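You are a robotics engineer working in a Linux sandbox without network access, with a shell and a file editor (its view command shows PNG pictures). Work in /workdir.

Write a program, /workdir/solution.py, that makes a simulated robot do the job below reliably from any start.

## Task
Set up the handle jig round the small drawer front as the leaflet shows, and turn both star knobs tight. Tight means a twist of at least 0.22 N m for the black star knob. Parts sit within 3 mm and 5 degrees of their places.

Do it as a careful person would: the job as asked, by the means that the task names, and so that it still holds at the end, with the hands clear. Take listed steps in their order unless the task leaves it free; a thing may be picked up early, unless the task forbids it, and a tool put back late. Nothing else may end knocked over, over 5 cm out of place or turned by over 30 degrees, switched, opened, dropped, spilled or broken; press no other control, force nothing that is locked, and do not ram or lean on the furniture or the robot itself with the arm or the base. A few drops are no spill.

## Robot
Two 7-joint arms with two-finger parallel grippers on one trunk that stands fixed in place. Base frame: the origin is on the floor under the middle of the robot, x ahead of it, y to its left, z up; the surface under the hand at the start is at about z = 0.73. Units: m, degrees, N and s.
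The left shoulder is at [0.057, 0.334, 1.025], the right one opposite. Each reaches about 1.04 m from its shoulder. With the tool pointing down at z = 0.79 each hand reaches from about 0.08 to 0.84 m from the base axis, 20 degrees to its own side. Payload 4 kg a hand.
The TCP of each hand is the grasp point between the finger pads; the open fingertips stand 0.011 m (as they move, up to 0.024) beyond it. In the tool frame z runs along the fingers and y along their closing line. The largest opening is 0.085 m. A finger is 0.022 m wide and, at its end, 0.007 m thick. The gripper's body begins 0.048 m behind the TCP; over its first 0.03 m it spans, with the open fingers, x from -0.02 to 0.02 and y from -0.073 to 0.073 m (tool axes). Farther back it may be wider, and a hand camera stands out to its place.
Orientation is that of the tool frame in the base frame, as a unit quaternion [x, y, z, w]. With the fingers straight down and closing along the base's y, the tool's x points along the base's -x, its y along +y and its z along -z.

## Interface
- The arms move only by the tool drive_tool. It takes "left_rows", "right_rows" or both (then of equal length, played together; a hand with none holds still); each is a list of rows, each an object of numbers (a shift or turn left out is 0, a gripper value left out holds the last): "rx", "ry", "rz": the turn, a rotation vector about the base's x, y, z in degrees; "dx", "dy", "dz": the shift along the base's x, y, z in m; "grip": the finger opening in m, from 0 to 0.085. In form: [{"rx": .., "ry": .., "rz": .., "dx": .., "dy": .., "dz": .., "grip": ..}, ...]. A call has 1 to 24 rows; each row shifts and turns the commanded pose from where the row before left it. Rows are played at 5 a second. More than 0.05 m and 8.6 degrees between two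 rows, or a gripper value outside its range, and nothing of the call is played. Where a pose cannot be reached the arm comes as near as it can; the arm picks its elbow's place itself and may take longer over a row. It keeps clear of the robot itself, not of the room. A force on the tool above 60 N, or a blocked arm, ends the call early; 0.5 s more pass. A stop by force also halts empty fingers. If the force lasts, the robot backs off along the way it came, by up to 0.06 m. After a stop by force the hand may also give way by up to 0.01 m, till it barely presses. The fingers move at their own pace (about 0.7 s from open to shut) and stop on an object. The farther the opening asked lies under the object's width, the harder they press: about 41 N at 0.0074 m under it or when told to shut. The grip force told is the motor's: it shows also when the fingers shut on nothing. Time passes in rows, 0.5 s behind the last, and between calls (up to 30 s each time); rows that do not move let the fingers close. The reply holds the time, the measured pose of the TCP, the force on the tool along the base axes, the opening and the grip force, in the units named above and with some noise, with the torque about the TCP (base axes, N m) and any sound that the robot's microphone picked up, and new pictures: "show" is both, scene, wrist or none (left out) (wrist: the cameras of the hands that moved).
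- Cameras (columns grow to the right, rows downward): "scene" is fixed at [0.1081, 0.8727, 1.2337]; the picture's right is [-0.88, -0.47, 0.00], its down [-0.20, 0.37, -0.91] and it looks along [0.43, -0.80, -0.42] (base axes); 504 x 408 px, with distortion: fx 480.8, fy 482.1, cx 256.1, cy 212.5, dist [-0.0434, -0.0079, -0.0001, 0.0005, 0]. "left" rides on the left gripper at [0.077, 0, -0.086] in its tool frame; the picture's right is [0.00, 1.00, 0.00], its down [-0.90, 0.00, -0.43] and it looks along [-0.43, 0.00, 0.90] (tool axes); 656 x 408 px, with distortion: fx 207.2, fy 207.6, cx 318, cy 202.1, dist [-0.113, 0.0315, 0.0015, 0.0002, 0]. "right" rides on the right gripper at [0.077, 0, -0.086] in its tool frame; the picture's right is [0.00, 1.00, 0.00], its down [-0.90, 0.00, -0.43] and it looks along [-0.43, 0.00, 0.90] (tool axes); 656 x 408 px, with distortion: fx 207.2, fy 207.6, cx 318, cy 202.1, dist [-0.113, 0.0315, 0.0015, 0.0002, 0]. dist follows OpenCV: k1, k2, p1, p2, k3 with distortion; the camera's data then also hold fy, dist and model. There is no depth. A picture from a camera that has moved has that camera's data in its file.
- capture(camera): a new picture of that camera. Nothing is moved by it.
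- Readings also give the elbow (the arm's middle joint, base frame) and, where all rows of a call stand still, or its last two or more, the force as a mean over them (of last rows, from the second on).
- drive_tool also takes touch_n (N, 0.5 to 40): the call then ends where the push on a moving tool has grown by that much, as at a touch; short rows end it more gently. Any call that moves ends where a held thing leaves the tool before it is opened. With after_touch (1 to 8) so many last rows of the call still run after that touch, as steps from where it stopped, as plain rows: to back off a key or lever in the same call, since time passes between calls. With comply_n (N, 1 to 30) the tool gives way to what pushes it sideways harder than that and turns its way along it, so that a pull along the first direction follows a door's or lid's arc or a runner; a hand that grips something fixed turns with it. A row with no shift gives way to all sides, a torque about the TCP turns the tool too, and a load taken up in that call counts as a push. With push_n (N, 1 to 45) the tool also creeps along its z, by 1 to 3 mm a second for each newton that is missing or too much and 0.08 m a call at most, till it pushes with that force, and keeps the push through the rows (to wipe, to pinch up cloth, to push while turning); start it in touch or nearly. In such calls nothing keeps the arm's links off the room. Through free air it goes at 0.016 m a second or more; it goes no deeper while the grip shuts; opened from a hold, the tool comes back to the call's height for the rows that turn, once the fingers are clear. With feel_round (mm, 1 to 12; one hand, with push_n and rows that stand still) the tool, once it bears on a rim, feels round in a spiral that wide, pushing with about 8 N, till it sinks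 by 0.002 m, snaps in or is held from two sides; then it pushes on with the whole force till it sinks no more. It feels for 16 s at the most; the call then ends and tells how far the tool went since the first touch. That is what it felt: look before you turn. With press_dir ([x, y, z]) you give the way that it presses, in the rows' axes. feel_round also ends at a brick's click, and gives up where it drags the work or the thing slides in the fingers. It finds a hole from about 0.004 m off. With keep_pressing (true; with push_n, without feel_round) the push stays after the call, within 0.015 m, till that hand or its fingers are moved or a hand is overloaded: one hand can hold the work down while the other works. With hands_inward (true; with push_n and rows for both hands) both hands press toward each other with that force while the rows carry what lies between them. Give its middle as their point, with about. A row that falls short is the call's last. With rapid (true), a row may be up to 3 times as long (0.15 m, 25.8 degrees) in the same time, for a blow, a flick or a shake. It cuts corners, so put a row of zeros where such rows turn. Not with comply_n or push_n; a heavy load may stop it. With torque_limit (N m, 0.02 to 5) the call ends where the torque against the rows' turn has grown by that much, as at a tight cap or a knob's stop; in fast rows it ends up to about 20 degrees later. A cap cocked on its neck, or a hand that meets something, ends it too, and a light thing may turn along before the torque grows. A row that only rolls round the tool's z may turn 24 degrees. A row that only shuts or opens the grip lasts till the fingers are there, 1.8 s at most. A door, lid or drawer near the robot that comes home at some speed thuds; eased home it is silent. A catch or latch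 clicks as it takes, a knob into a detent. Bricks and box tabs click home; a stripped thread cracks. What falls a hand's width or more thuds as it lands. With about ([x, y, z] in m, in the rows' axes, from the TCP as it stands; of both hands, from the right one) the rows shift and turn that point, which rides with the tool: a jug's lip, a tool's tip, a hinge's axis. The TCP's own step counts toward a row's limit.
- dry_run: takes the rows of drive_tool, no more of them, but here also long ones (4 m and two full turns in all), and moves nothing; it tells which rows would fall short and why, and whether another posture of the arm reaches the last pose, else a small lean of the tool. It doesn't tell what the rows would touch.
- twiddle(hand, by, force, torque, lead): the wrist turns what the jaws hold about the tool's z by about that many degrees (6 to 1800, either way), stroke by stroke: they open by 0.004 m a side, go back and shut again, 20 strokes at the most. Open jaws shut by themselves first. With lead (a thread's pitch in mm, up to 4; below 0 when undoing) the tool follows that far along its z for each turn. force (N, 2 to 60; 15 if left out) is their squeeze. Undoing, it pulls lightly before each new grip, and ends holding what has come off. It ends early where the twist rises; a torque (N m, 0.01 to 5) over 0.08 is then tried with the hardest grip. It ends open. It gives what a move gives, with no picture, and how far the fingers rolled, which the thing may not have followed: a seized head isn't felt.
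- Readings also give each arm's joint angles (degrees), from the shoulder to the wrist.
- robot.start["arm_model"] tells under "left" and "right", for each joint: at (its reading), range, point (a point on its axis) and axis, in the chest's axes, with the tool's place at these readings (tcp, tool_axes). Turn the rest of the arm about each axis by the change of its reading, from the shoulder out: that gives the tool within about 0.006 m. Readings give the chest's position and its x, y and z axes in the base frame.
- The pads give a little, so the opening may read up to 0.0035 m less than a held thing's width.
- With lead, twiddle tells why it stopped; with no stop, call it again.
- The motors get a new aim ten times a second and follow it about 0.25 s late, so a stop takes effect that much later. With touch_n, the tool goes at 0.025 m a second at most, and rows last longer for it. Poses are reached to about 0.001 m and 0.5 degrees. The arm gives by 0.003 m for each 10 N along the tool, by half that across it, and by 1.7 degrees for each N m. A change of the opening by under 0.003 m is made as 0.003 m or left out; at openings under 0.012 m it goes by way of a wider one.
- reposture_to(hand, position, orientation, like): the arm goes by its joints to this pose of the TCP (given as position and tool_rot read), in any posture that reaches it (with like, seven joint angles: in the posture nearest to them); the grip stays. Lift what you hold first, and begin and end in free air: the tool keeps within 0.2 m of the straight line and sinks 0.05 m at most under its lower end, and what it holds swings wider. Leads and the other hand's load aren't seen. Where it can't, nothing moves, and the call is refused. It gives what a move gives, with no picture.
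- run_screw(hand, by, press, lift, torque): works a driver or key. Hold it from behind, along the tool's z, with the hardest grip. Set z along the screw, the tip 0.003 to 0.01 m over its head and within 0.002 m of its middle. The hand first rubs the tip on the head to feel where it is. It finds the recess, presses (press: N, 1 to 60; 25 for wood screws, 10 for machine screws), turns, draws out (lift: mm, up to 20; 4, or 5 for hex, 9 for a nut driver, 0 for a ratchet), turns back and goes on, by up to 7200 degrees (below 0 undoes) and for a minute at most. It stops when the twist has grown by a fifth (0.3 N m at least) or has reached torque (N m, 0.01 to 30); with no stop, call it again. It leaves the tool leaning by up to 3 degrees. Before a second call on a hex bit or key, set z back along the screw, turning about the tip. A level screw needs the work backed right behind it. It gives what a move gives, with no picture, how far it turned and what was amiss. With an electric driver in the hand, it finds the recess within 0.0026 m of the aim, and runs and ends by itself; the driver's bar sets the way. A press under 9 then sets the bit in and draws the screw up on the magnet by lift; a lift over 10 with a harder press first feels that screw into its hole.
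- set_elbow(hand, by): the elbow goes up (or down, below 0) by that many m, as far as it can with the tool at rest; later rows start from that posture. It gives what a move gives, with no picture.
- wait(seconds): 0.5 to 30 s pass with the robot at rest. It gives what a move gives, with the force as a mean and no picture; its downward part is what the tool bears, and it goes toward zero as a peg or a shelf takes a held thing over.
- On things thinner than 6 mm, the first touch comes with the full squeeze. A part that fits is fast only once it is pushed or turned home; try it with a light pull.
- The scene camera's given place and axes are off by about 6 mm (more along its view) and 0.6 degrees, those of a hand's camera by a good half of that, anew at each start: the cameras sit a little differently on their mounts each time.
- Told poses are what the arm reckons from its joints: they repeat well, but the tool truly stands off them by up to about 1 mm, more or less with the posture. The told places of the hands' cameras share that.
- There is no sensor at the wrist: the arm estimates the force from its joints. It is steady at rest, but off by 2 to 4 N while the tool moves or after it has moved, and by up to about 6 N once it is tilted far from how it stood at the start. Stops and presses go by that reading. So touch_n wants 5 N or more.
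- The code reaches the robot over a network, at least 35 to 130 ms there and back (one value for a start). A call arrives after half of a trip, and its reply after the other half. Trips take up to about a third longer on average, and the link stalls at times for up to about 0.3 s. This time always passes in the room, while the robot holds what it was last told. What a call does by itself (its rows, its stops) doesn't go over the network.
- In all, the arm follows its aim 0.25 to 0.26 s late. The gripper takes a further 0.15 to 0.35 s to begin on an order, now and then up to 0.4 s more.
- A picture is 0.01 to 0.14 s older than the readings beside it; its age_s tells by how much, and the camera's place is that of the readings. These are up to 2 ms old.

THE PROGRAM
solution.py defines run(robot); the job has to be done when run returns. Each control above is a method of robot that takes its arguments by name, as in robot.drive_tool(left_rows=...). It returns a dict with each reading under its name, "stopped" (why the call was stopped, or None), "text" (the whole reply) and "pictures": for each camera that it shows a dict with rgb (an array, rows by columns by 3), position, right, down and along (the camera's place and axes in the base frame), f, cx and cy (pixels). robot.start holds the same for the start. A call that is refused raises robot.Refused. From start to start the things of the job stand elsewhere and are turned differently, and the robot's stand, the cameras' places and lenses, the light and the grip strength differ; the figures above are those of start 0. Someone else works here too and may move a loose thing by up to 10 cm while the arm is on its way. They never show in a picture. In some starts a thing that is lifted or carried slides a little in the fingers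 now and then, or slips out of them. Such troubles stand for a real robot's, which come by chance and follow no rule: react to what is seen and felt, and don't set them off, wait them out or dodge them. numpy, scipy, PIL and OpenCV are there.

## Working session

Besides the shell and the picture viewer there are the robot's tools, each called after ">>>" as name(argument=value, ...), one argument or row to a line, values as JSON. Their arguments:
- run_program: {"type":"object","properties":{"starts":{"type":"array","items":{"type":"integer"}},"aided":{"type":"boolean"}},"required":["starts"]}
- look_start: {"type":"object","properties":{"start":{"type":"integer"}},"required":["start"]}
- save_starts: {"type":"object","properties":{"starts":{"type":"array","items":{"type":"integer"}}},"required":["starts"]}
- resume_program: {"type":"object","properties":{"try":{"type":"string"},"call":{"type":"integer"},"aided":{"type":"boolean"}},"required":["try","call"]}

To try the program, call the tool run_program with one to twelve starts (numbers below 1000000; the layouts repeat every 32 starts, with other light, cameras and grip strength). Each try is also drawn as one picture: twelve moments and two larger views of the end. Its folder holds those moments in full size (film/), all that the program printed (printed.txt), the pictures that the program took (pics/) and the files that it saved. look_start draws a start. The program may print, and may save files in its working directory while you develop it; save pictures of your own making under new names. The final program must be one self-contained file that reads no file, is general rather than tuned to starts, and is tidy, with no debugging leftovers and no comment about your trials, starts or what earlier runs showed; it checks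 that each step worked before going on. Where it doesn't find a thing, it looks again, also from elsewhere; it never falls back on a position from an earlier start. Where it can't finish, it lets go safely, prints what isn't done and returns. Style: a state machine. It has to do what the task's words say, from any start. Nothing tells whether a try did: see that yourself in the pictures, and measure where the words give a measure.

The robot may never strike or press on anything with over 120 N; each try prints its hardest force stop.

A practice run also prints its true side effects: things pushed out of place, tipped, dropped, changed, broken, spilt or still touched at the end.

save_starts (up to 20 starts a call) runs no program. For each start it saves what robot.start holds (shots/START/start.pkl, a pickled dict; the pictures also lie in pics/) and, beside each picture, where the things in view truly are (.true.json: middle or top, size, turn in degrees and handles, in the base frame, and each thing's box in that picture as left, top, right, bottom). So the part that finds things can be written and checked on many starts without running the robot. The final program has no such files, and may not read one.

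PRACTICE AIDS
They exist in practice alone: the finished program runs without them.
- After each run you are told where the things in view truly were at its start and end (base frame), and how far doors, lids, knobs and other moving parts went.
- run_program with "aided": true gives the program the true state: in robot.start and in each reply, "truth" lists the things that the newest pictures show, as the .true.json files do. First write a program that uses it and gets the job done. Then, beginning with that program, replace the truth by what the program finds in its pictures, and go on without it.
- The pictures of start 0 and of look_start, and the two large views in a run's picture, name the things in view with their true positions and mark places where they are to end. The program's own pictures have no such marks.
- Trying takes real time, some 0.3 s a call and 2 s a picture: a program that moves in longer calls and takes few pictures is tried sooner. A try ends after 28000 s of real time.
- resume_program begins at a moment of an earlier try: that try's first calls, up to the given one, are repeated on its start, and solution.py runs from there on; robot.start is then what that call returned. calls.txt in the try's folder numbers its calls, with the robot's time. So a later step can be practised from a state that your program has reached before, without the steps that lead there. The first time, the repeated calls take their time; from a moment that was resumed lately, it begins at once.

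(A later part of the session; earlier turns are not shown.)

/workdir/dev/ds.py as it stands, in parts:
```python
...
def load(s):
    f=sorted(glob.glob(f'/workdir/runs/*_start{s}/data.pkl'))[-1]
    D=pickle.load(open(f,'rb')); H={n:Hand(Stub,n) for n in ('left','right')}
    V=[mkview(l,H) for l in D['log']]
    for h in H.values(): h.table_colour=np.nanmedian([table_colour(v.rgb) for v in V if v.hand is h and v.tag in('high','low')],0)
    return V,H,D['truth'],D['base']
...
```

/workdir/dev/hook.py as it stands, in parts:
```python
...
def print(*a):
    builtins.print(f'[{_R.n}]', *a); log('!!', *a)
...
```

View /workdir/runs/062_start154/film.png

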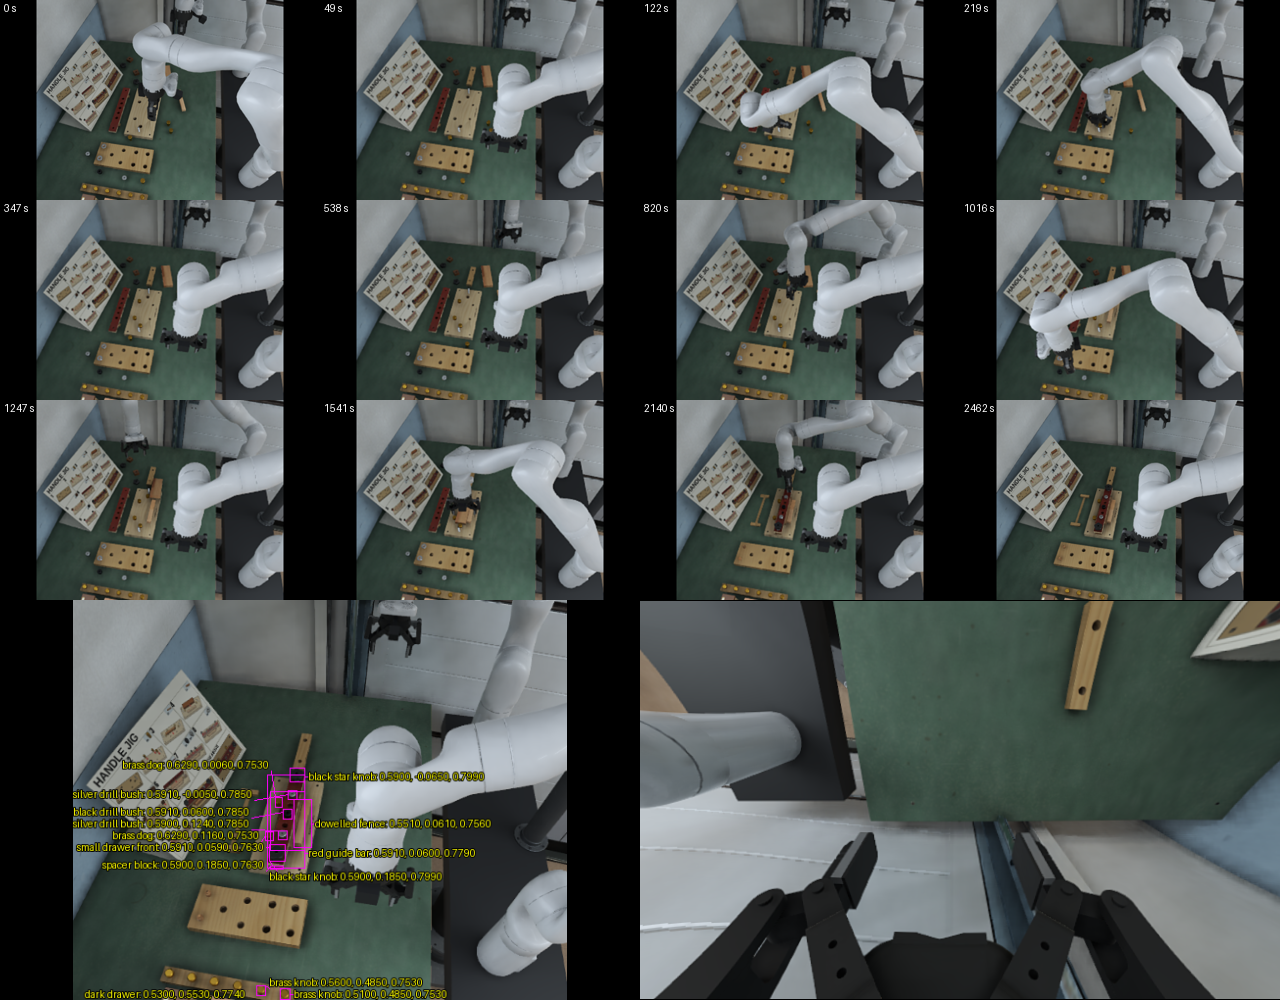

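```bash
cd /workdir && sed -n '1554,$p' solution.py
```

```text
class Job:
    """The state machine: each state does one thing, checks it, and returns the next state.

    plan is the carry under way; held is the pose of its part in the tool frame while the fingers have it,
    and slack how far that may be off.
    """

    def __init__(self, robot):
        self.robot, self.hands = robot, [Hand(robot, 'left'), Hand(robot, 'right')]
        self.bench = self.plan = self.held = self.slack = None
        self.surveys = self.setbacks = 0
        self.tight = []

    def run(self):
        state = self.wake
        while state:
            state = self.step(state)

    def step(self, state):
        try:
            return state()
        except (self.robot.Refused, ValueError, cv2.error) as error:
            if state == self.finish:
                return self.report
            then = self.survey if self.held is None else self.recover
            return self.setback(f'A move or a measurement failed: {error}', then, 3)

    def setback(self, reason, state, weight=1):
        """Notes that something did not work, and goes on with that state unless too much has gone wrong."""
        print(reason)
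        self.setbacks += weight
        return state if self.setbacks <= MOST_SETBACKS else self.finish

    @property
    def hand(self):
        return self.plan.hold.hand

    @property
    def kind(self):
        return self.plan.hold.body.kind

    def other(self, hand):
        return self.hands[hand is self.hands[0]]

    # ------------------------------------------------------------------ getting about

    def travel(self, hand, end, grip=None):
        """Takes a hand, with what it holds, to a pose by a clear way. False if it did not get there."""
        if grip and grip < hand.gap - 0.002:
            hand.set_fingers(grip)
        points = hand_points(round(hand.gap, 3))
        loaded = self.held is not None and hand is self.hand
        if loaded:
            points = np.vstack([points, apply(self.held, self.kind.points)])
        stops = plan_route(hand, end, self.bench.relief(), points)
        if stops is None or not hand.move(*stops, step=0.03 if loaded else 0.04):
            return False
        if grip and grip > hand.gap + 0.002:
            hand.set_fingers(grip)
        return True

    def park(self, hand):
        away = np.linalg.norm((hand.tool - hand.home)[:3, 3]) > 0.03
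        if away and not (self.bench and self.travel(hand, hand.home, OPEN)):
            hand.rise(max(0.93 - hand.tool[2, 3], 0))
            hand.move(hand.home, grip=OPEN)
        if abs(hand.reading('joint angles')[2]) > 20 and hand.tool[2, 3] > 0.92:
            hand.reposture()

    def look_from(self, hand, poses):
        for each in self.hands:
            self.park(each)
        views = [hand.look() for T in poses if hand.move(T)]
        hand.move(hand.home)
        return views

    # ------------------------------------------------------------------ looking over the table

    def wake(self):
        for hand in self.hands:
            hand.reposture()
        return self.survey

    def survey(self):
        views = [view for hand in self.hands for view in self.look_from(hand, survey_poses(hand, self.surveys))]
        self.surveys += 1
        if self.bench is None:
            for hand in self.hands:
                colours = [table_colour(view.rgb) for view in views if view.hand is hand]
                hand.table_colour = np.nanmedian(colours, axis=0)
            base = find_base(views)
            if base is None:
                return self.setback('The base is not to be seen.', self.survey, 8)
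            self.bench = Bench(base)
        for hand in self.hands:
            views += self.look_from(hand, circling_poses(hand, self.bench.base))
            if not hand.calibrated:
                seen = calibrate(hand, self.bench.base.T, [view for view in views if view.hand is hand])
                if self.other(hand).calibrated:
                    hand.offset = self.bench.base.position - seen[:3, 3]
                    hand.aim = hand.tool
                self.bench.base.T = shifted(seen, hand.offset)
        self.bench.refit(self.bench.base, best_views(views, self.bench.base.position, 12))
        self.bench.loose = []
        for slot in self.bench.open_slots():
            self.bench.confirm(slot, best_views(views, apply(self.bench.base.T, slot.local[:3, 3]), 6))
        self.bench.survey(views)
        return self.choose

    # ------------------------------------------------------------------ fetching a part

    def plans_for(self, body, hand, purpose):
        """Ways to bring a part into the jig, directly or through the other hand, or to where there is more room."""
        kind, relief = body.kind, self.bench.relief(without=body)
        if purpose == 'fit' and body.upright:
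            yield plan_carry(holds_on(hand, body, main_grip(kind), relief), slot_goals(self.bench, kind), relief)
        elif purpose == 'turn' and not body.upright:
            for grip in {main_grip(kind), spare_grip(kind)}:
                holds = holds_on(hand, body, grip, relief)
                yield plan_handover(holds, self.other(hand), slot_goals(self.bench, kind), relief)
        elif purpose == 'shift':
            holds = holds_on(hand, body, main_grip(kind), relief)
            yield plan_carry(holds, table_goals(kind, nearest_rest(body), self.bench.relief()), relief)
        elif purpose == 'fetch out' and not kind.long:
            holds = rough_holds(hand, body, relief)
            yield plan_carry(holds, table_goals(kind, body.T[:3, :3], self.bench.relief()), relief)
        elif purpose == 'nudge':
            yield from nudges_of(hand, body, relief)

    def best_plan(self, parts, hands, purposes=('fit', 'turn', 'shift', 'fetch out')):
        for purpose in purposes:
            plans = [plan for body in parts for hand in hands for plan in self.plans_for(body, hand, purpose) if plan]
            if plans:
                return min(plans, key=cost_of)
        return None

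    def choose(self):
        slots = self.bench.open_slots()
        if not slots:
            return self.tighten
        parts = (list(filter(self.bench.on_jig, self.bench.loose))
                 or [body for body in self.bench.loose if any(slot.kind is body.kind for slot in slots)])
        if not parts:
            return self.setback(f'No {slots[0].kind.name} is to be seen.', self.survey, 5)
        in_the_way = [body for body in self.bench.loose if body not in parts
                      and any(body.near(part.position, 0.05) for part in parts)]
        self.plan = self.best_plan(parts, self.hands) or self.best_plan(in_the_way, self.hands, ('shift', 'fetch out'))
        if self.plan:
            return self.approach
        self.plan = self.best_plan(parts + in_the_way, self.hands, ['nudge'])
        if self.plan:
            return self.nudge
        return self.setback(f'No hand can get at the {parts[0].kind.name}.', self.survey, 5)

    def nudge(self):
        """Moves a part a little that cannot be taken as it lies."""
        hand, hold = self.hand, self.plan.hold
        self.park(self.other(hand))
        if self.travel(hand, backed(hold.pick, LOOK_HEIGHT)):
            hand.set_fingers(hold.opening)
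            lowest = shifted(hold.pick, -(0.008 if hold.rough else 0.025) * UP)
            touched = not hand.move(lowest, step=0.003, touch_n=TOUCH)
            if hold.rough:
                arc = [shifted(hand.aim, shift) for shift in tipping_arc(hold)]
                hand.move(*arc, between(arc[-1], arc[0], 0.25), step=0.003, touch_n=20)
            elif touched:
                hand.move(self.plan.goal @ inverse(hold.body.T) @ hand.aim, step=0.003, push_n=10)
            hand.rise(LOOK_HEIGHT)
        return self.balk(f'The {self.kind.name} could not be taken as it lay.')

    def balk(self, reason):
        """Gives up a try at taking a part, so that the next try goes about it in another way."""
        self.hand.balked.append(self.plan.hold.pick)
        return self.setback(reason, self.survey)

    def approach(self):
        """Goes above the part, looks at it and its neighbours, and plans anew from what is seen there."""
        hand, body = self.hand, self.plan.hold.body
        self.park(self.other(hand))
        for _ in range(3):
            above = backed(self.plan.hold.pick, LOOK_HEIGHT)
            if not self.travel(hand, above, self.plan.hold.opening):
                return self.balk(f'The way to the {body.kind.name} is not clear.')
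            if not self.bench.refresh(hand.look(), body):
                return self.setback(f'Things round the {body.kind.name} are not where they were.', self.survey)
            self.plan = self.best_plan([body], [hand])
            if self.plan is None:
                return self.setback(f'The {body.kind.name} cannot be taken as planned.', self.choose)
            pick = self.plan.hold.pick
            if np.linalg.norm((pick - above)[:2, 3]) < 0.02 and turn_between(pick, above) < 35:
                break
        return self.grasp

    def close_on(self, hold):
        """Shuts a hand's fingers. False if they do not then stand as far apart as the part is wide."""
        hold.hand.set_fingers(0)
        if hold.rough:
            hold.width = float(np.clip(hold.hand.gap, 0.012, hold.width))
        return -0.004 < hold.hand.gap - hold.width < 0.003

    def grasp(self):
        hold, hand, name = self.plan.hold, self.hand, self.kind.name
        above = backed(hold.pick, LOOK_HEIGHT)
        if not self.travel(hand, above, hold.opening):
            return self.balk(f'The way to the {name} is not clear.')
        hand.move(hold.pick, step=0.004, touch_n=TOUCH)
        if hand.tool[2, 3] - hold.pick[2, 3] > 0.0025:
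            hand.move(above)
            return self.balk(f'The fingers met something above the {name}.')
        clearance = -self.bench.relief(without=hold.body).intrusion(hold.pick[None], hand_points(hold.width))[0, 0]
        if self.kind is WASHER and clearance < 0.004:
            # So flat a part is only caught by fingertips that stand on what it lies on.
            hand.set_fingers(hold.width + 0.007)
            hand.rise(-0.006, step=0.0007, touch_n=TOUCH)
        if not self.close_on(hold):
            hand.set_fingers(hold.opening)
            hand.move(above)
            return self.balk(f'The fingers did not close on the {name}.')
        self.bench.take(hold.body)
        self.held, self.slack = inverse(hold.grasp), JUST_TAKEN
        self.held[::2, 3] = (inverse(hand.tool) @ hold.pick @ self.held)[::2, 3]
        if not hand.rise(0.03, step=0.005, touch_n=20) or not self.see_held(hand.look()):
            return self.recover
        return self.carry

    def holding(self):
        return self.hand.gap > self.plan.hold.width - 0.007

    def see_held(self, view):
        """Measures how the part sits in the fingers. False if it is not seen there."""
        if self.plan.hold.rough:
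            return self.holding()
        T, score = fit_held(self.kind, view.tool @ self.held, view, self.slack)
        if score < 0.2 or not self.holding():
            return False
        self.held, self.slack = inverse(view.tool) @ T, CARRIED
        return True

    def recover(self):
        """After a slip, or with a part that sits badly in the fingers: frees the hand and looks over the table."""
        self.hand.call('wait', seconds=1.5)
        self.free_hand()
        return self.setback(f'The {self.kind.name} was not held as it should be.', self.survey)

    def free_hand(self):
        """Puts whatever the fingers still hold down on a free part of the table, or else back where it was taken."""
        hand, hold = self.hand, self.plan.hold
        if hand.gap > 0.006:
            tool = pose(hand.tool[:3, 3], min(hold.pick, self.plan.goal @ hold.grasp, key=lean_of)[:3, :3])
            part = tool @ self.held
            places = [shifted(tool, np.r_[spot - part[:2, 3], TABLE_Z + 0.03 - self.kind.bottom(part)])
                      for spot in self.bench.relief().free_spots(self.kind.radius, 5)]
            for place in [*places, shifted(hold.pick, 0.03 * UP)]:
                if self.travel(hand, place):
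                    break
            hand.rise(TABLE_Z - hand.tool[2, 3], step=0.004, touch_n=TOUCH)
        hand.set_fingers(hold.width + 0.012)
        self.held = None
        hand.rise(LOOK_HEIGHT)

    # ------------------------------------------------------------------ putting it in its place

    def seat(self):
        """The tool's pose that puts the held part at its goal."""
        return self.plan.goal @ inverse(self.held)

    def carry(self):
        height = 0 if self.plan.then else 0.01 + (self.plan.slot.travel if self.plan.slot else 0)
        if not self.travel(self.hand, shifted(self.seat(), height * UP)):
            self.hand.balked.append(self.seat())
            return self.recover
        return self.hand_over if self.plan.then else self.align if self.plan.slot else self.set_down

    def hand_over(self):
        """The other hand takes the part by its top."""
        giver, given, hold = self.hand, self.plan.hold, self.plan.then.hold
        taker = hold.hand
        if not self.holding():
            return self.recover
        pick = giver.tool @ self.held @ inverse(self.plan.goal) @ hold.pick
        if self.travel(taker, pick @ STAND_OFF, hold.opening):
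            if taker.move(pick, step=0.004, touch_n=TOUCH) and self.holding() and self.close_on(hold):
                giver.set_fingers(given.width + 0.012)
                giver.move(giver.aim @ STAND_OFF, step=0.015)
                self.plan, self.held, self.slack = self.plan.then, inverse(hold.grasp), HANDED_OVER
                self.park(giver)
                return self.carry
            taker.set_fingers(hold.opening)
            taker.move(pick @ STAND_OFF)
        self.park(taker)
        return self.recover

    def set_down(self):
        """Stands the part on the table, to be taken again in another way."""
        hand, kind = self.hand, self.kind
        if not self.see_held(hand.look()):
            return self.recover
        hand.move(shifted(self.seat(), -0.004 * UP), step=0.0015, touch_n=TOUCH)
        if not self.holding():
            return self.recover
        body = identify(kind, self.plan.goal, self.let_go(), self.bench.bodies())
        if body.score < 0.4:
            return self.setback(f'The {kind.name} did not stay where it was set down.', self.survey)
        self.bench.loose.append(body)
        return self.setback(f'The {kind.name} has been moved to where there is more room.', self.choose)

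    def let_go(self):
        """Opens the fingers, lifts the hand, and returns pictures of the place."""
        self.hand.set_fingers(self.plan.hold.width + 0.007)
        self.held = None
        return self.look_back(self.hand)

    def look_back(self, hand):
        """Lifts a hand from its work and takes two pictures of it, from different places."""
        hand.rise(LOOK_HEIGHT)
        views = [hand.look()]
        aside = hand.tool[:3, 1] * [1, 1, 0]
        ways = [shifted(hand.tool, way * aside + 0.025 * UP) for way in (-0.05, 0.05)]
        if self.travel(hand, max(ways, key=hand.ease)):
            views.append(hand.look())
        return views

    def align(self):
        """Measures the part and its place in one picture, and brings the one above the other."""
        hand, slot = self.hand, self.plan.slot
        for _ in range(3):
            view = hand.look()
            if not self.see_held(view):
                return self.recover
            place = self.bench.locate(slot, view, Body(slot.kind, view.tool @ self.held))
            twins = slot.kind.twins(place, like=self.plan.goal)
            self.plan.goal = min(twins, key=lambda T: turn_between(T, self.plan.goal))
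            hover = shifted(self.seat(), (slot.travel + 0.008) * UP)
            if np.linalg.norm((hover - view.tool)[:2, 3]) < 0.003 and turn_between(hover, view.tool) < 2:
                break
            hand.move(hover)
        return self.insert

    def insert(self):
        hand, slot, seat = self.hand, self.plan.slot, self.seat()

        def left_to_go():
            return hand.tool[2, 3] - seat[2, 3]

        hand.move(shifted(seat, (slot.travel + 0.006) * UP), step=0.005)
        hand.move(shifted(seat, -0.004 * UP), step=0.002, touch_n=TOUCH)
        slack = self.plan.drop + 0.004
        if left_to_go() > slack and self.holding():
            hand.drive([hand.aim] * 2, push_n=12, feel_round=5, press_dir=[0, 0, -1])
            if not hand.reply['stopped']:
                # The arm is left straining against the part until a touch stops it.
                hand.rise(-0.016, step=0.002, touch_n=TOUCH)
        if not self.holding():
            return self.recover
        if left_to_go() < slack and (slot.kind is not KNOB or self.thread_takes()):
            return self.release
        hand.rise(slot.travel + 0.01 - left_to_go(), step=0.01)
        self.plan.misses += 1
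        self.slack = MISSED
        then = self.align if self.plan.misses < 3 else self.recover
        return self.setback(f'The {slot.kind.name} did not go in.', then)

    def thread_takes(self):
        """Gives a knob a first turn, bearing lightly on it, and tries with a light pull whether its thread took."""
        hand = self.hand
        knob = pose(shifted(hand.tool @ self.held, -0.0025 * UP)[:3, 3], self.plan.goal[:3, :3])
        hand.move(*(knob @ turn @ inverse(self.held) for turn in FIRST_TURN))
        start = hand.tool
        hand.rise(0.011, step=0.001, touch_n=16)
        caught = hand.tool[2, 3] - start[2, 3] < 0.003
        if caught:
            hand.move(start)
        return caught

    def release(self):
        slot, knob = self.plan.slot, self.hand.tool @ self.held
        views = self.let_go()
        self.bench.refit(self.bench.base, views)
        if slot.kind is KNOB:
            slot.seen = pose(slot.local[:3, 3], self.bench.base.T[:3, :3].T @ knob[:3, :3])
        elif not self.bench.confirm(slot, views):
            return self.setback(f'The {slot.kind.name} is not seen to sit in its place.', self.survey)
        return self.choose

    # ------------------------------------------------------------------ the knobs, and the end

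    def tighten(self):
        """Turns the next knob down till the twist is reached, and looks whether it has come down on its washer."""
        slack = [slot for slot in self.bench.slots if slot.kind is KNOB and slot not in self.tight]
        if not slack:
            return self.finish
        slot = slack[0]
        midway = shifted(slot.local, -KNOB_RUN / 2 * UP)
        grip = apply(self.bench.base.T, midway[:3, 3]) + (KNOB.size[2] / 2 - KNOB.depth + tip_reach(KNOB.width)) * UP
        hand = max(self.hands, key=lambda hand: hand.ease(tool_pose(grip, 180)))
        self.park(self.other(hand))
        if not self.travel(hand, tool_pose(grip + LOOK_HEIGHT * UP, 180), KNOB.width + 0.016):
            return self.setback('The way to a knob is not clear.', self.tighten, 3)
        self.bench.refit(self.bench.base, [hand.look()])
        grip[:2] = apply(self.bench.base.T, slot.local[:3, 3])[:2]
        hand.move(tool_pose(grip + 0.03 * UP, 180))
        hand.move(tool_pose(grip, 180), step=0.004, touch_n=TOUCH)
        twisted = any(hand.screw() for _ in range(6))
        hand.set_fingers(KNOB.width + 0.016)
        seen, score = self.bench.measure(KNOB, midway, self.look_back(hand))
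        if not twisted or (score > 0.3 and seen[2, 3] > slot.local[2, 3] - KNOB_RUN + 0.003):
            return self.setback('A knob did not come down tight.', self.tighten, 8)
        self.tight.append(slot)
        return self.tighten

    def finish(self):
        if self.held is not None:
            self.free_hand()
        for hand in self.hands:
            self.park(hand)
        return self.report

    def report(self):
        slots = self.bench.slots if self.bench else leaflet()
        undone = [f'the {slot.kind.name} of step {slot.step} is not in place' for slot in slots if slot.seen is None]
        undone += ['a star knob is not tight' for slot in slots if slot.kind is KNOB and slot not in self.tight]
        print('Not done: ' + '; '.join(undone) + '.' if undone else 'The jig is set up and both knobs are tight.')


def run(robot):
    Job(robot).run()
```

```bash
cd /workdir && cat dev/why.py | head -40; cat dev/mont.py | head -30; ls runs/062_start154/pics | head -20; ls runs/062_start154/pics | wc -l
```

```text
exec(open('/workdir/dev/rr.py').read())
exec(open('/workdir/dev/plansim.py').read().split('\n',1)[1].split("if __name__")[0])
def state(run,call):
    J=loadrun(run,call)
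    for h in J.hands: settool(h,h.home)
    return J
def whyroute(hand,end,relief,points):
    start=hand.aim
    for detour in range(4):
      for height in (0,0.85,0.92,0.99):
        first, last = (shifted(T, max(height - T[2, 3], 0) * UP) for T in (start, end))
        way = np.array([first] + hand.lines([first, *detours(hand, first, last)[detour], last], 0.012))
        I=relief.intrusion(way,points); e=hand.ease(way); k=I[:,2].argmax()
        w=carried(way[k:k+1],points)[0]; x,y=(np.clip((w[:,n]-MAP_ORIGIN[n])/MM+1,0,relief.maps[0].shape[n]-1).astype(int) for n in (0,1)); j=(relief.maps[2][x,y]-w[:,2]).argmax()
        print(detour,height,'ease',e.min().round(2),way[e.argmin(),:3,3].round(2),'intr',I[:,2].max().round(3),'at',way[k,:3,3].round(2),'pt',points[j].round(3),w[j].round(3))
def showhand(J,T,gap,name='o'):
    im=heightim(J.bench.relief().maps[0]); w=apply(T,hand_points(gap))
    for p in w: cv2.circle(im,tuple(((p[:2]-MAP_ORIGIN)/MM)[::-1].astype(int).tolist()),1,(255,0,255),-1)
    cv2.imwrite(f'/workdir/v/{name}.png',im[::-1,::-1,::-1])
import sys,cv2,numpy as np
run=sys.argv[1]; names=sys.argv[2].split(','); out=sys.argv[3]; cols=int(sys.argv[4]) if len(sys.argv)>4 else 3
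box=[int(x) for x in sys.argv[5].split(',')] if len(sys.argv)>5 else [0,408,0,656]; sc=float(sys.argv[6]) if len(sys.argv)>6 else 1
import glob
ims=[]
for n in names:
    f=glob.glob(f'runs/{run}/pics/{int(n):03d}_*t.png')[0]
    im=cv2.imread(f)[box[0]:box[1],box[2]:box[3]]; im=cv2.resize(im,None,fx=sc,fy=sc,interpolation=cv2.INTER_CUBIC); cv2.putText(im,f.split('/')[-1][:-4],(5,20),0,0.7,(0,255,255),2); ims.append(im)
while len(ims)%cols: ims.append(ims[0]*0)
cv2.imwrite(f'v/{out}.png',np.vstack([np.hstack(ims[i:i+cols]) for i in range(0,len(ims),cols)]))
000_left.json
000_left.png
000_right.json
000_right.png
000_scene.json
000_scene.png
005_left.json
005_left.png
007_left.json
007_left.png
010_left.json
010_left.png
013_left.json
013_left.png
015_left.json
015_left.png
017_left.json
017_left.png
020_left.json
020_left.png
854
```

```bash
cd /workdir && cat > dev/recov.py <<'E'
import sys,glob,re,cv2,numpy as np
rows=[]
for d in sorted(glob.glob('runs/06[12]_start*')):
    calls=[l.split() for l in open(d+'/calls.txt')]
    waits=[(int(c[0]),float(c[1])) for c in calls if c[-1]=='wait']
    msgs=[l.strip() for l in open(d+'/printed.txt') if 'not held' in l]
    pics=sorted((int(f.split('/')[-1].split('_')[0]),f) for f in glob.glob(d+'/pics/*t.png'))
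    if waits: print(d,waits,msgs)
    for (n,t),m in zip(waits,msgs):
        before=[f for k,f in pics if k<=n][-1]
        im=cv2.imread(before)[60:380,150:490]
        cv2.putText(im,f"{d[-3:]} c{n} p{before.split('/')[-1][:4]} {m.split(' was')[0][4:]}",(3,18),0,0.55,(0,255,255),2)
        rows.append(im)
while len(rows)%4: rows.append(rows[0]*0)
cv2.imwrite('v/recov.png',np.vstack([np.hstack(rows[i:i+4]) for i in range(0,len(rows),4)]))
E
python dev/recov.py
```

```text
runs/061_start142 [(390, 716.4)] ['The silver bush was not held as it should be.']
runs/062_start150 [(260, 471.1)] ['The guide bar was not held as it should be.']
runs/062_start152 [(148, 266.5), (417, 739.4)] ['The brass dog was not held as it should be.', 'The silver bush was not held as it should be.']
runs/062_start154 [(162, 297.4), (372, 676.5), (539, 974.8), (652, 1175.1), (971, 1740.0)] ['The brass dog was not held as it should be.', 'The brass dog was not held as it should be.', 'The drawer front was not held as it should be.', 'The drawer front was not held as it should be.', 'The silver bush was not held as it should be.']
runs/062_start155 [(197, 362.6), (369, 663.5), (613, 1114.1)] ['The drawer front was not held as it should be.', 'The guide bar was not held as it should be.', 'The washer was not held as it should be.']
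```

View /workdir/v/recov.png

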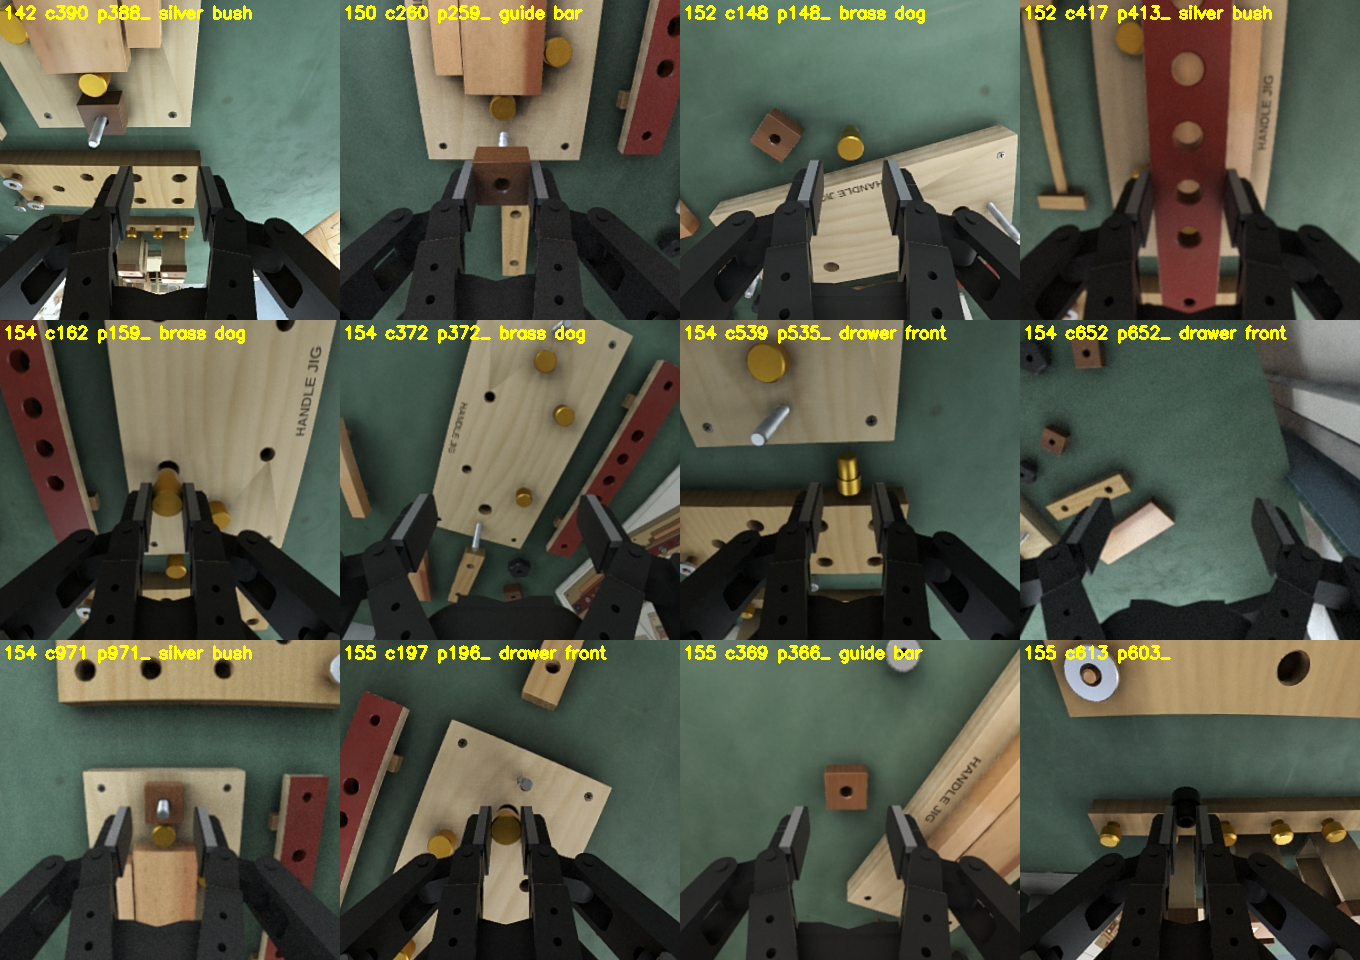

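View /workdir/v/e062a.png

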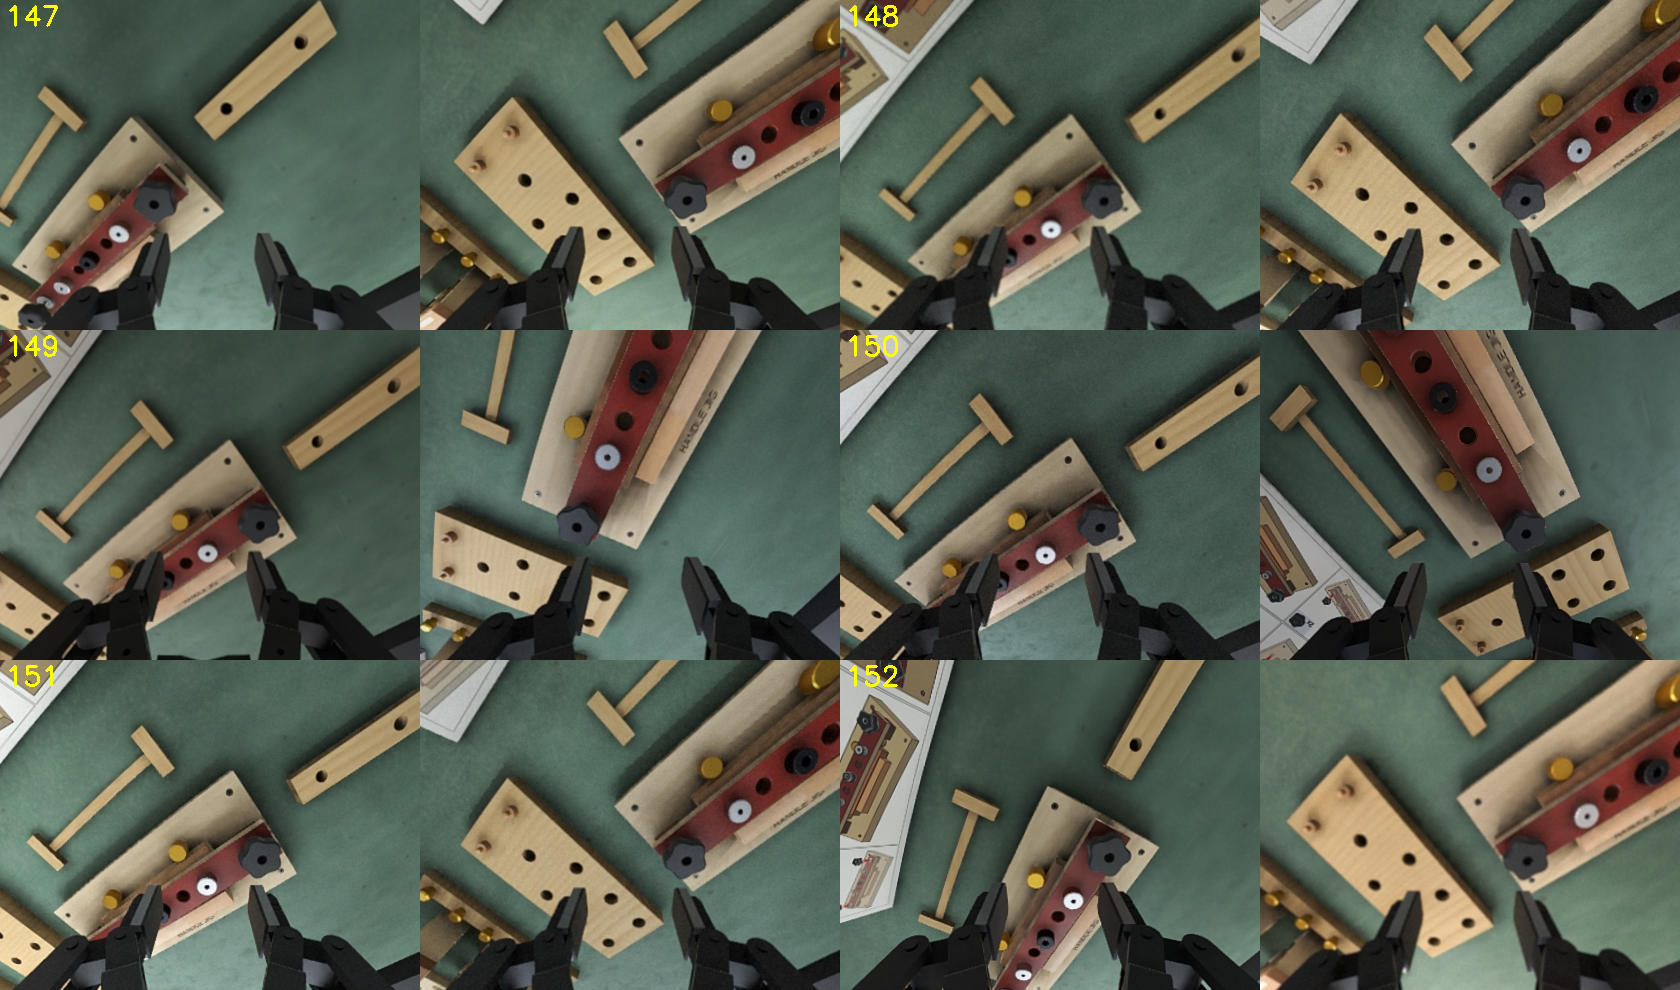

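View /workdir/v/e062b.png

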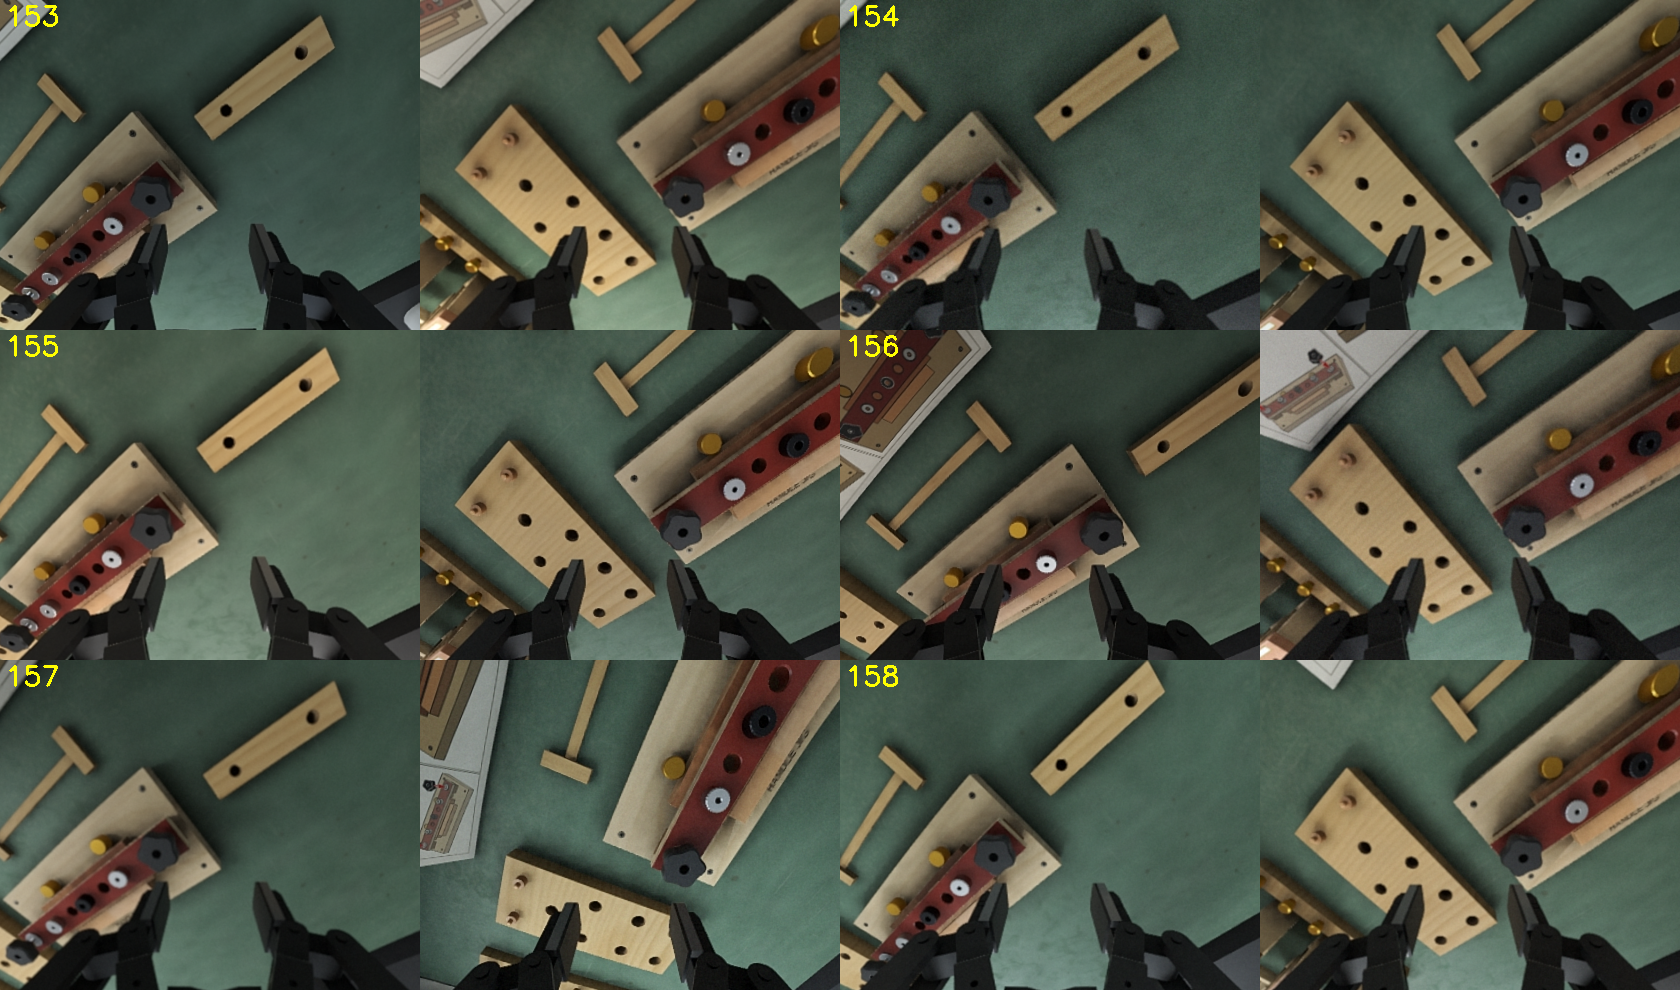

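```bash
cd /workdir && cat runs/062_start154/pics/005_left.json; echo; sed -n 1,22p runs/062_start154/calls.txt; ls runs/062_start154/pics | tail -3; tail -3 runs/062_start154/calls.txt; for s in 061_start142:390 062_start150:260 062_start152:148 062_start152:417 062_start154:162 062_start154:372 062_start154:539 062_start154:652 062_start154:971 062_start155:197 062_start155:369 062_start155:613; do d=${s%:*}; n=${s#*:}; echo "== $s: $(sed -n "$((n-4)),$((n+4))p" runs/$d/calls.txt | awk '{printf "%s/%s ",$2,$4}')"; done; grep -n "def look" -A14 solution.py | head -40
```

```text
{"position": [0.3802, 0.283, 1.1062], "right": [-1.0, -0.0003, 0.002], "down": [0.0006, 0.9031, 0.4295], "along": [-0.0019, 0.4295, -0.9031], "f": 207.2, "cx": 318.0, "cy": 202.1, "fy": 207.6, "dist": [-0.113, 0.0315, 0.0015, 0.0002, 0], "model": "radial", "age_s": 0.069}
1 3.2 s reposture_to
2 6.5 s reposture_to
3 7.2 s drive_tool
4 8.0 s drive_tool
5 10.7 s drive_tool
6 12.2 s drive_tool
7 14.9 s drive_tool
8 15.7 s drive_tool
9 18.9 s drive_tool
10 19.6 s drive_tool
11 21.0 s drive_tool
12 21.8 s drive_tool
13 23.9 s drive_tool
14 25.4 s drive_tool
15 27.5 s drive_tool
16 28.3 s drive_tool
17 29.6 s drive_tool
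18 30.4 s drive_tool
19 31.7 s drive_tool
20 32.5 s drive_tool
21 35.7 s drive_tool
22 37.6 s drive_tool
992_left.png
995_left.json
995_left.png
1195 2458.3 s drive_tool
1196 2460.8 s drive_tool
1197 2462.4 s drive_tool
== 061_start142:390: 710.0/drive_tool 712.0/drive_tool 712.8/drive_tool 714.3/drive_tool 716.4/wait 718.1/drive_tool 719.6/drive_tool 722.7/drive_tool 724.3/drive_tool 
== 062_start150:260: 465.0/drive_tool 467.0/drive_tool 467.8/drive_tool 469.0/drive_tool 471.1/wait 472.7/drive_tool 474.1/drive_tool 477.9/drive_tool 479.5/drive_tool 
== 062_start152:148: 260.6/drive_tool 262.6/drive_tool 263.3/drive_tool 264.5/drive_tool 266.5/wait 268.1/drive_tool 269.4/drive_tool 271.3/drive_tool 273.1/drive_tool 
== 062_start152:417: 731.1/drive_tool 734.0/drive_tool 735.6/drive_tool 737.3/drive_tool 739.4/wait 740.9/drive_tool 742.2/drive_tool 745.0/drive_tool 746.7/drive_tool 
== 062_start154:162: 289.5/drive_tool 292.5/drive_tool 294.1/drive_tool 295.3/drive_tool 297.4/wait 298.9/drive_tool 300.3/drive_tool 302.7/drive_tool 304.4/drive_tool 
== 062_start154:372: 670.1/drive_tool 672.1/drive_tool 672.8/drive_tool 674.4/drive_tool 676.5/wait 678.0/drive_tool 679.4/drive_tool 682.3/drive_tool 684.6/drive_tool 
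== 062_start154:539: 966.0/drive_tool 969.0/drive_tool 971.0/drive_tool 972.8/drive_tool 974.8/wait 976.5/drive_tool 977.9/drive_tool 980.6/drive_tool 982.7/drive_tool 
== 062_start154:652: 1167.8/drive_tool 1169.8/drive_tool 1170.5/drive_tool 1173.0/drive_tool 1175.1/wait 1176.8/drive_tool 1178.2/drive_tool 1180.9/drive_tool 1182.3/drive_tool 
== 062_start154:971: 1733.7/drive_tool 1735.7/drive_tool 1736.5/drive_tool 1738.0/drive_tool 1740.0/wait 1741.6/drive_tool 1743.0/drive_tool 1746.3/drive_tool 1748.1/drive_tool 
== 062_start155:197: 354.0/drive_tool 357.0/drive_tool 359.1/drive_tool 360.5/drive_tool 362.6/wait 364.4/drive_tool 365.8/drive_tool 368.0/drive_tool 369.3/drive_tool 
== 062_start155:369: 656.7/drive_tool 658.7/drive_tool 659.5/drive_tool 661.5/drive_tool 663.5/wait 665.3/drive_tool 666.7/drive_tool 670.1/drive_tool 672.4/drive_tool 
== 062_start155:613: 1105.9/drive_tool 1108.9/drive_tool 1110.3/drive_tool 1112.0/drive_tool 1114.1/wait 1115.7/drive_tool 1117.2/drive_tool 1120.0/drive_tool 1121.6/drive_tool 
1170:    def look(self):
1171-        self.drive([self.aim], show='wrist')
1172-        return View(self.reply['pictures'][self.name], self, shifted(self.tool, -self.offset), self.gap)
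1173-
1174-    def reposture(self):
1175-        """Goes home by the joints, with the elbow up and the wrist unflipped; failing that, raises the elbow."""
1176-        try:
1177-            self.call('reposture_to', position=self.home[:3, 3].tolist(), like=[0, 25, 0, 95, 0, 60, 90],
1178-                      orientation=Rotation.from_matrix(self.home[:3, :3]).as_quat().tolist())
1179-        except self.robot.Refused:
1180-            self.raise_elbow()
1181-
1182-
1183-# --------------------------------------------------------------------------------------------- planning grasps and ways
1184-
--
1623:    def look_from(self, hand, poses):
1624-        for each in self.hands:
1625-            self.park(each)
1626-        views = [hand.look() for T in poses if hand.move(T)]
1627-        hand.move(hand.home)
1628-        return views
1629-
1630-    # ------------------------------------------------------------------ looking over the table
1631-
1632-    def wake(self):
1633-        for hand in self.hands:
1634-            hand.reposture()
1635-        return self.survey
1636-
1637-    def survey(self):
--
1866:    def look_back(self, hand):
1867-        """Lifts a hand from its work and takes two pictures of it, from different places."""
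1868-        hand.rise(LOOK_HEIGHT)
1869-        views = [hand.look()]
1870-        aside = hand.tool[:3, 1] * [1, 1, 0]
1871-        ways = [shifted(hand.tool, way * aside + 0.025 * UP) for way in (-0.05, 0.05)]
1872-        if self.travel(hand, max(ways, key=hand.ease)):
1873-            views.append(hand.look())
```

```bash
cd /workdir && cat > dev/recov.py <<'E'
import sys,glob,json,cv2,numpy as np
rows=[]
for d in sorted(glob.glob('runs/06[12]_start*')):
    calls=[l.split() for l in open(d+'/calls.txt')]
    waits=[int(c[0]) for c in calls if c[-1]=='wait']
    if not waits: continue
    msgs=[l.strip() for l in open(d+'/printed.txt')]
    pics=sorted((int(f.split('/')[-1].split('_')[0]),f) for f in glob.glob(d+'/pics/*t.png'))[2:]
    z=np.array([json.load(open(f[:-3]+'json'))['position'][2] for k,f in pics])
    # a survey begins with several pictures from high up
    high=z>1.07
    begins=[i for i in range(3,len(z)-3) if high[i:i+3].all() and not high[i-3:i].any() and 'left' in pics[i][1]]
    surveys=[m for m in msgs if 'not held' in m or 'where they were' in m or 'not seen to' in m or 'did not close' in m]
    print(d,len(begins),len(surveys),[pics[i][0] for i in begins],waits)
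    if len(begins)!=len(surveys): continue
    for i,m in zip(begins,surveys):
        if 'not held' not in m: continue
        f=pics[i-1][1]
        im=cv2.imread(f)[30:350,150:490]
        cv2.putText(im,f"{d[-3:]} p{pics[i-1][0]} {m.split(' was')[0][4:]}",(3,18),0,0.55,(0,255,255),2)
        rows.append(im)
while len(rows)%4: rows.append(rows[0]*0)
cv2.imwrite('v/recov.png',np.vstack([np.hstack(rows[i:i+4]) for i in range(0,len(rows),4)]))
E
python dev/recov.py
```

```text
runs/061_start142 2 2 [131, 444] [390]
runs/062_start150 1 1 [308] [260]
runs/062_start152 2 2 [184, 471] [148, 417]
runs/062_start154 7 7 [201, 311, 426, 600, 716, 853, 1043] [162, 372, 539, 652, 971]
runs/062_start155 3 3 [240, 423, 677] [197, 369, 613]
```

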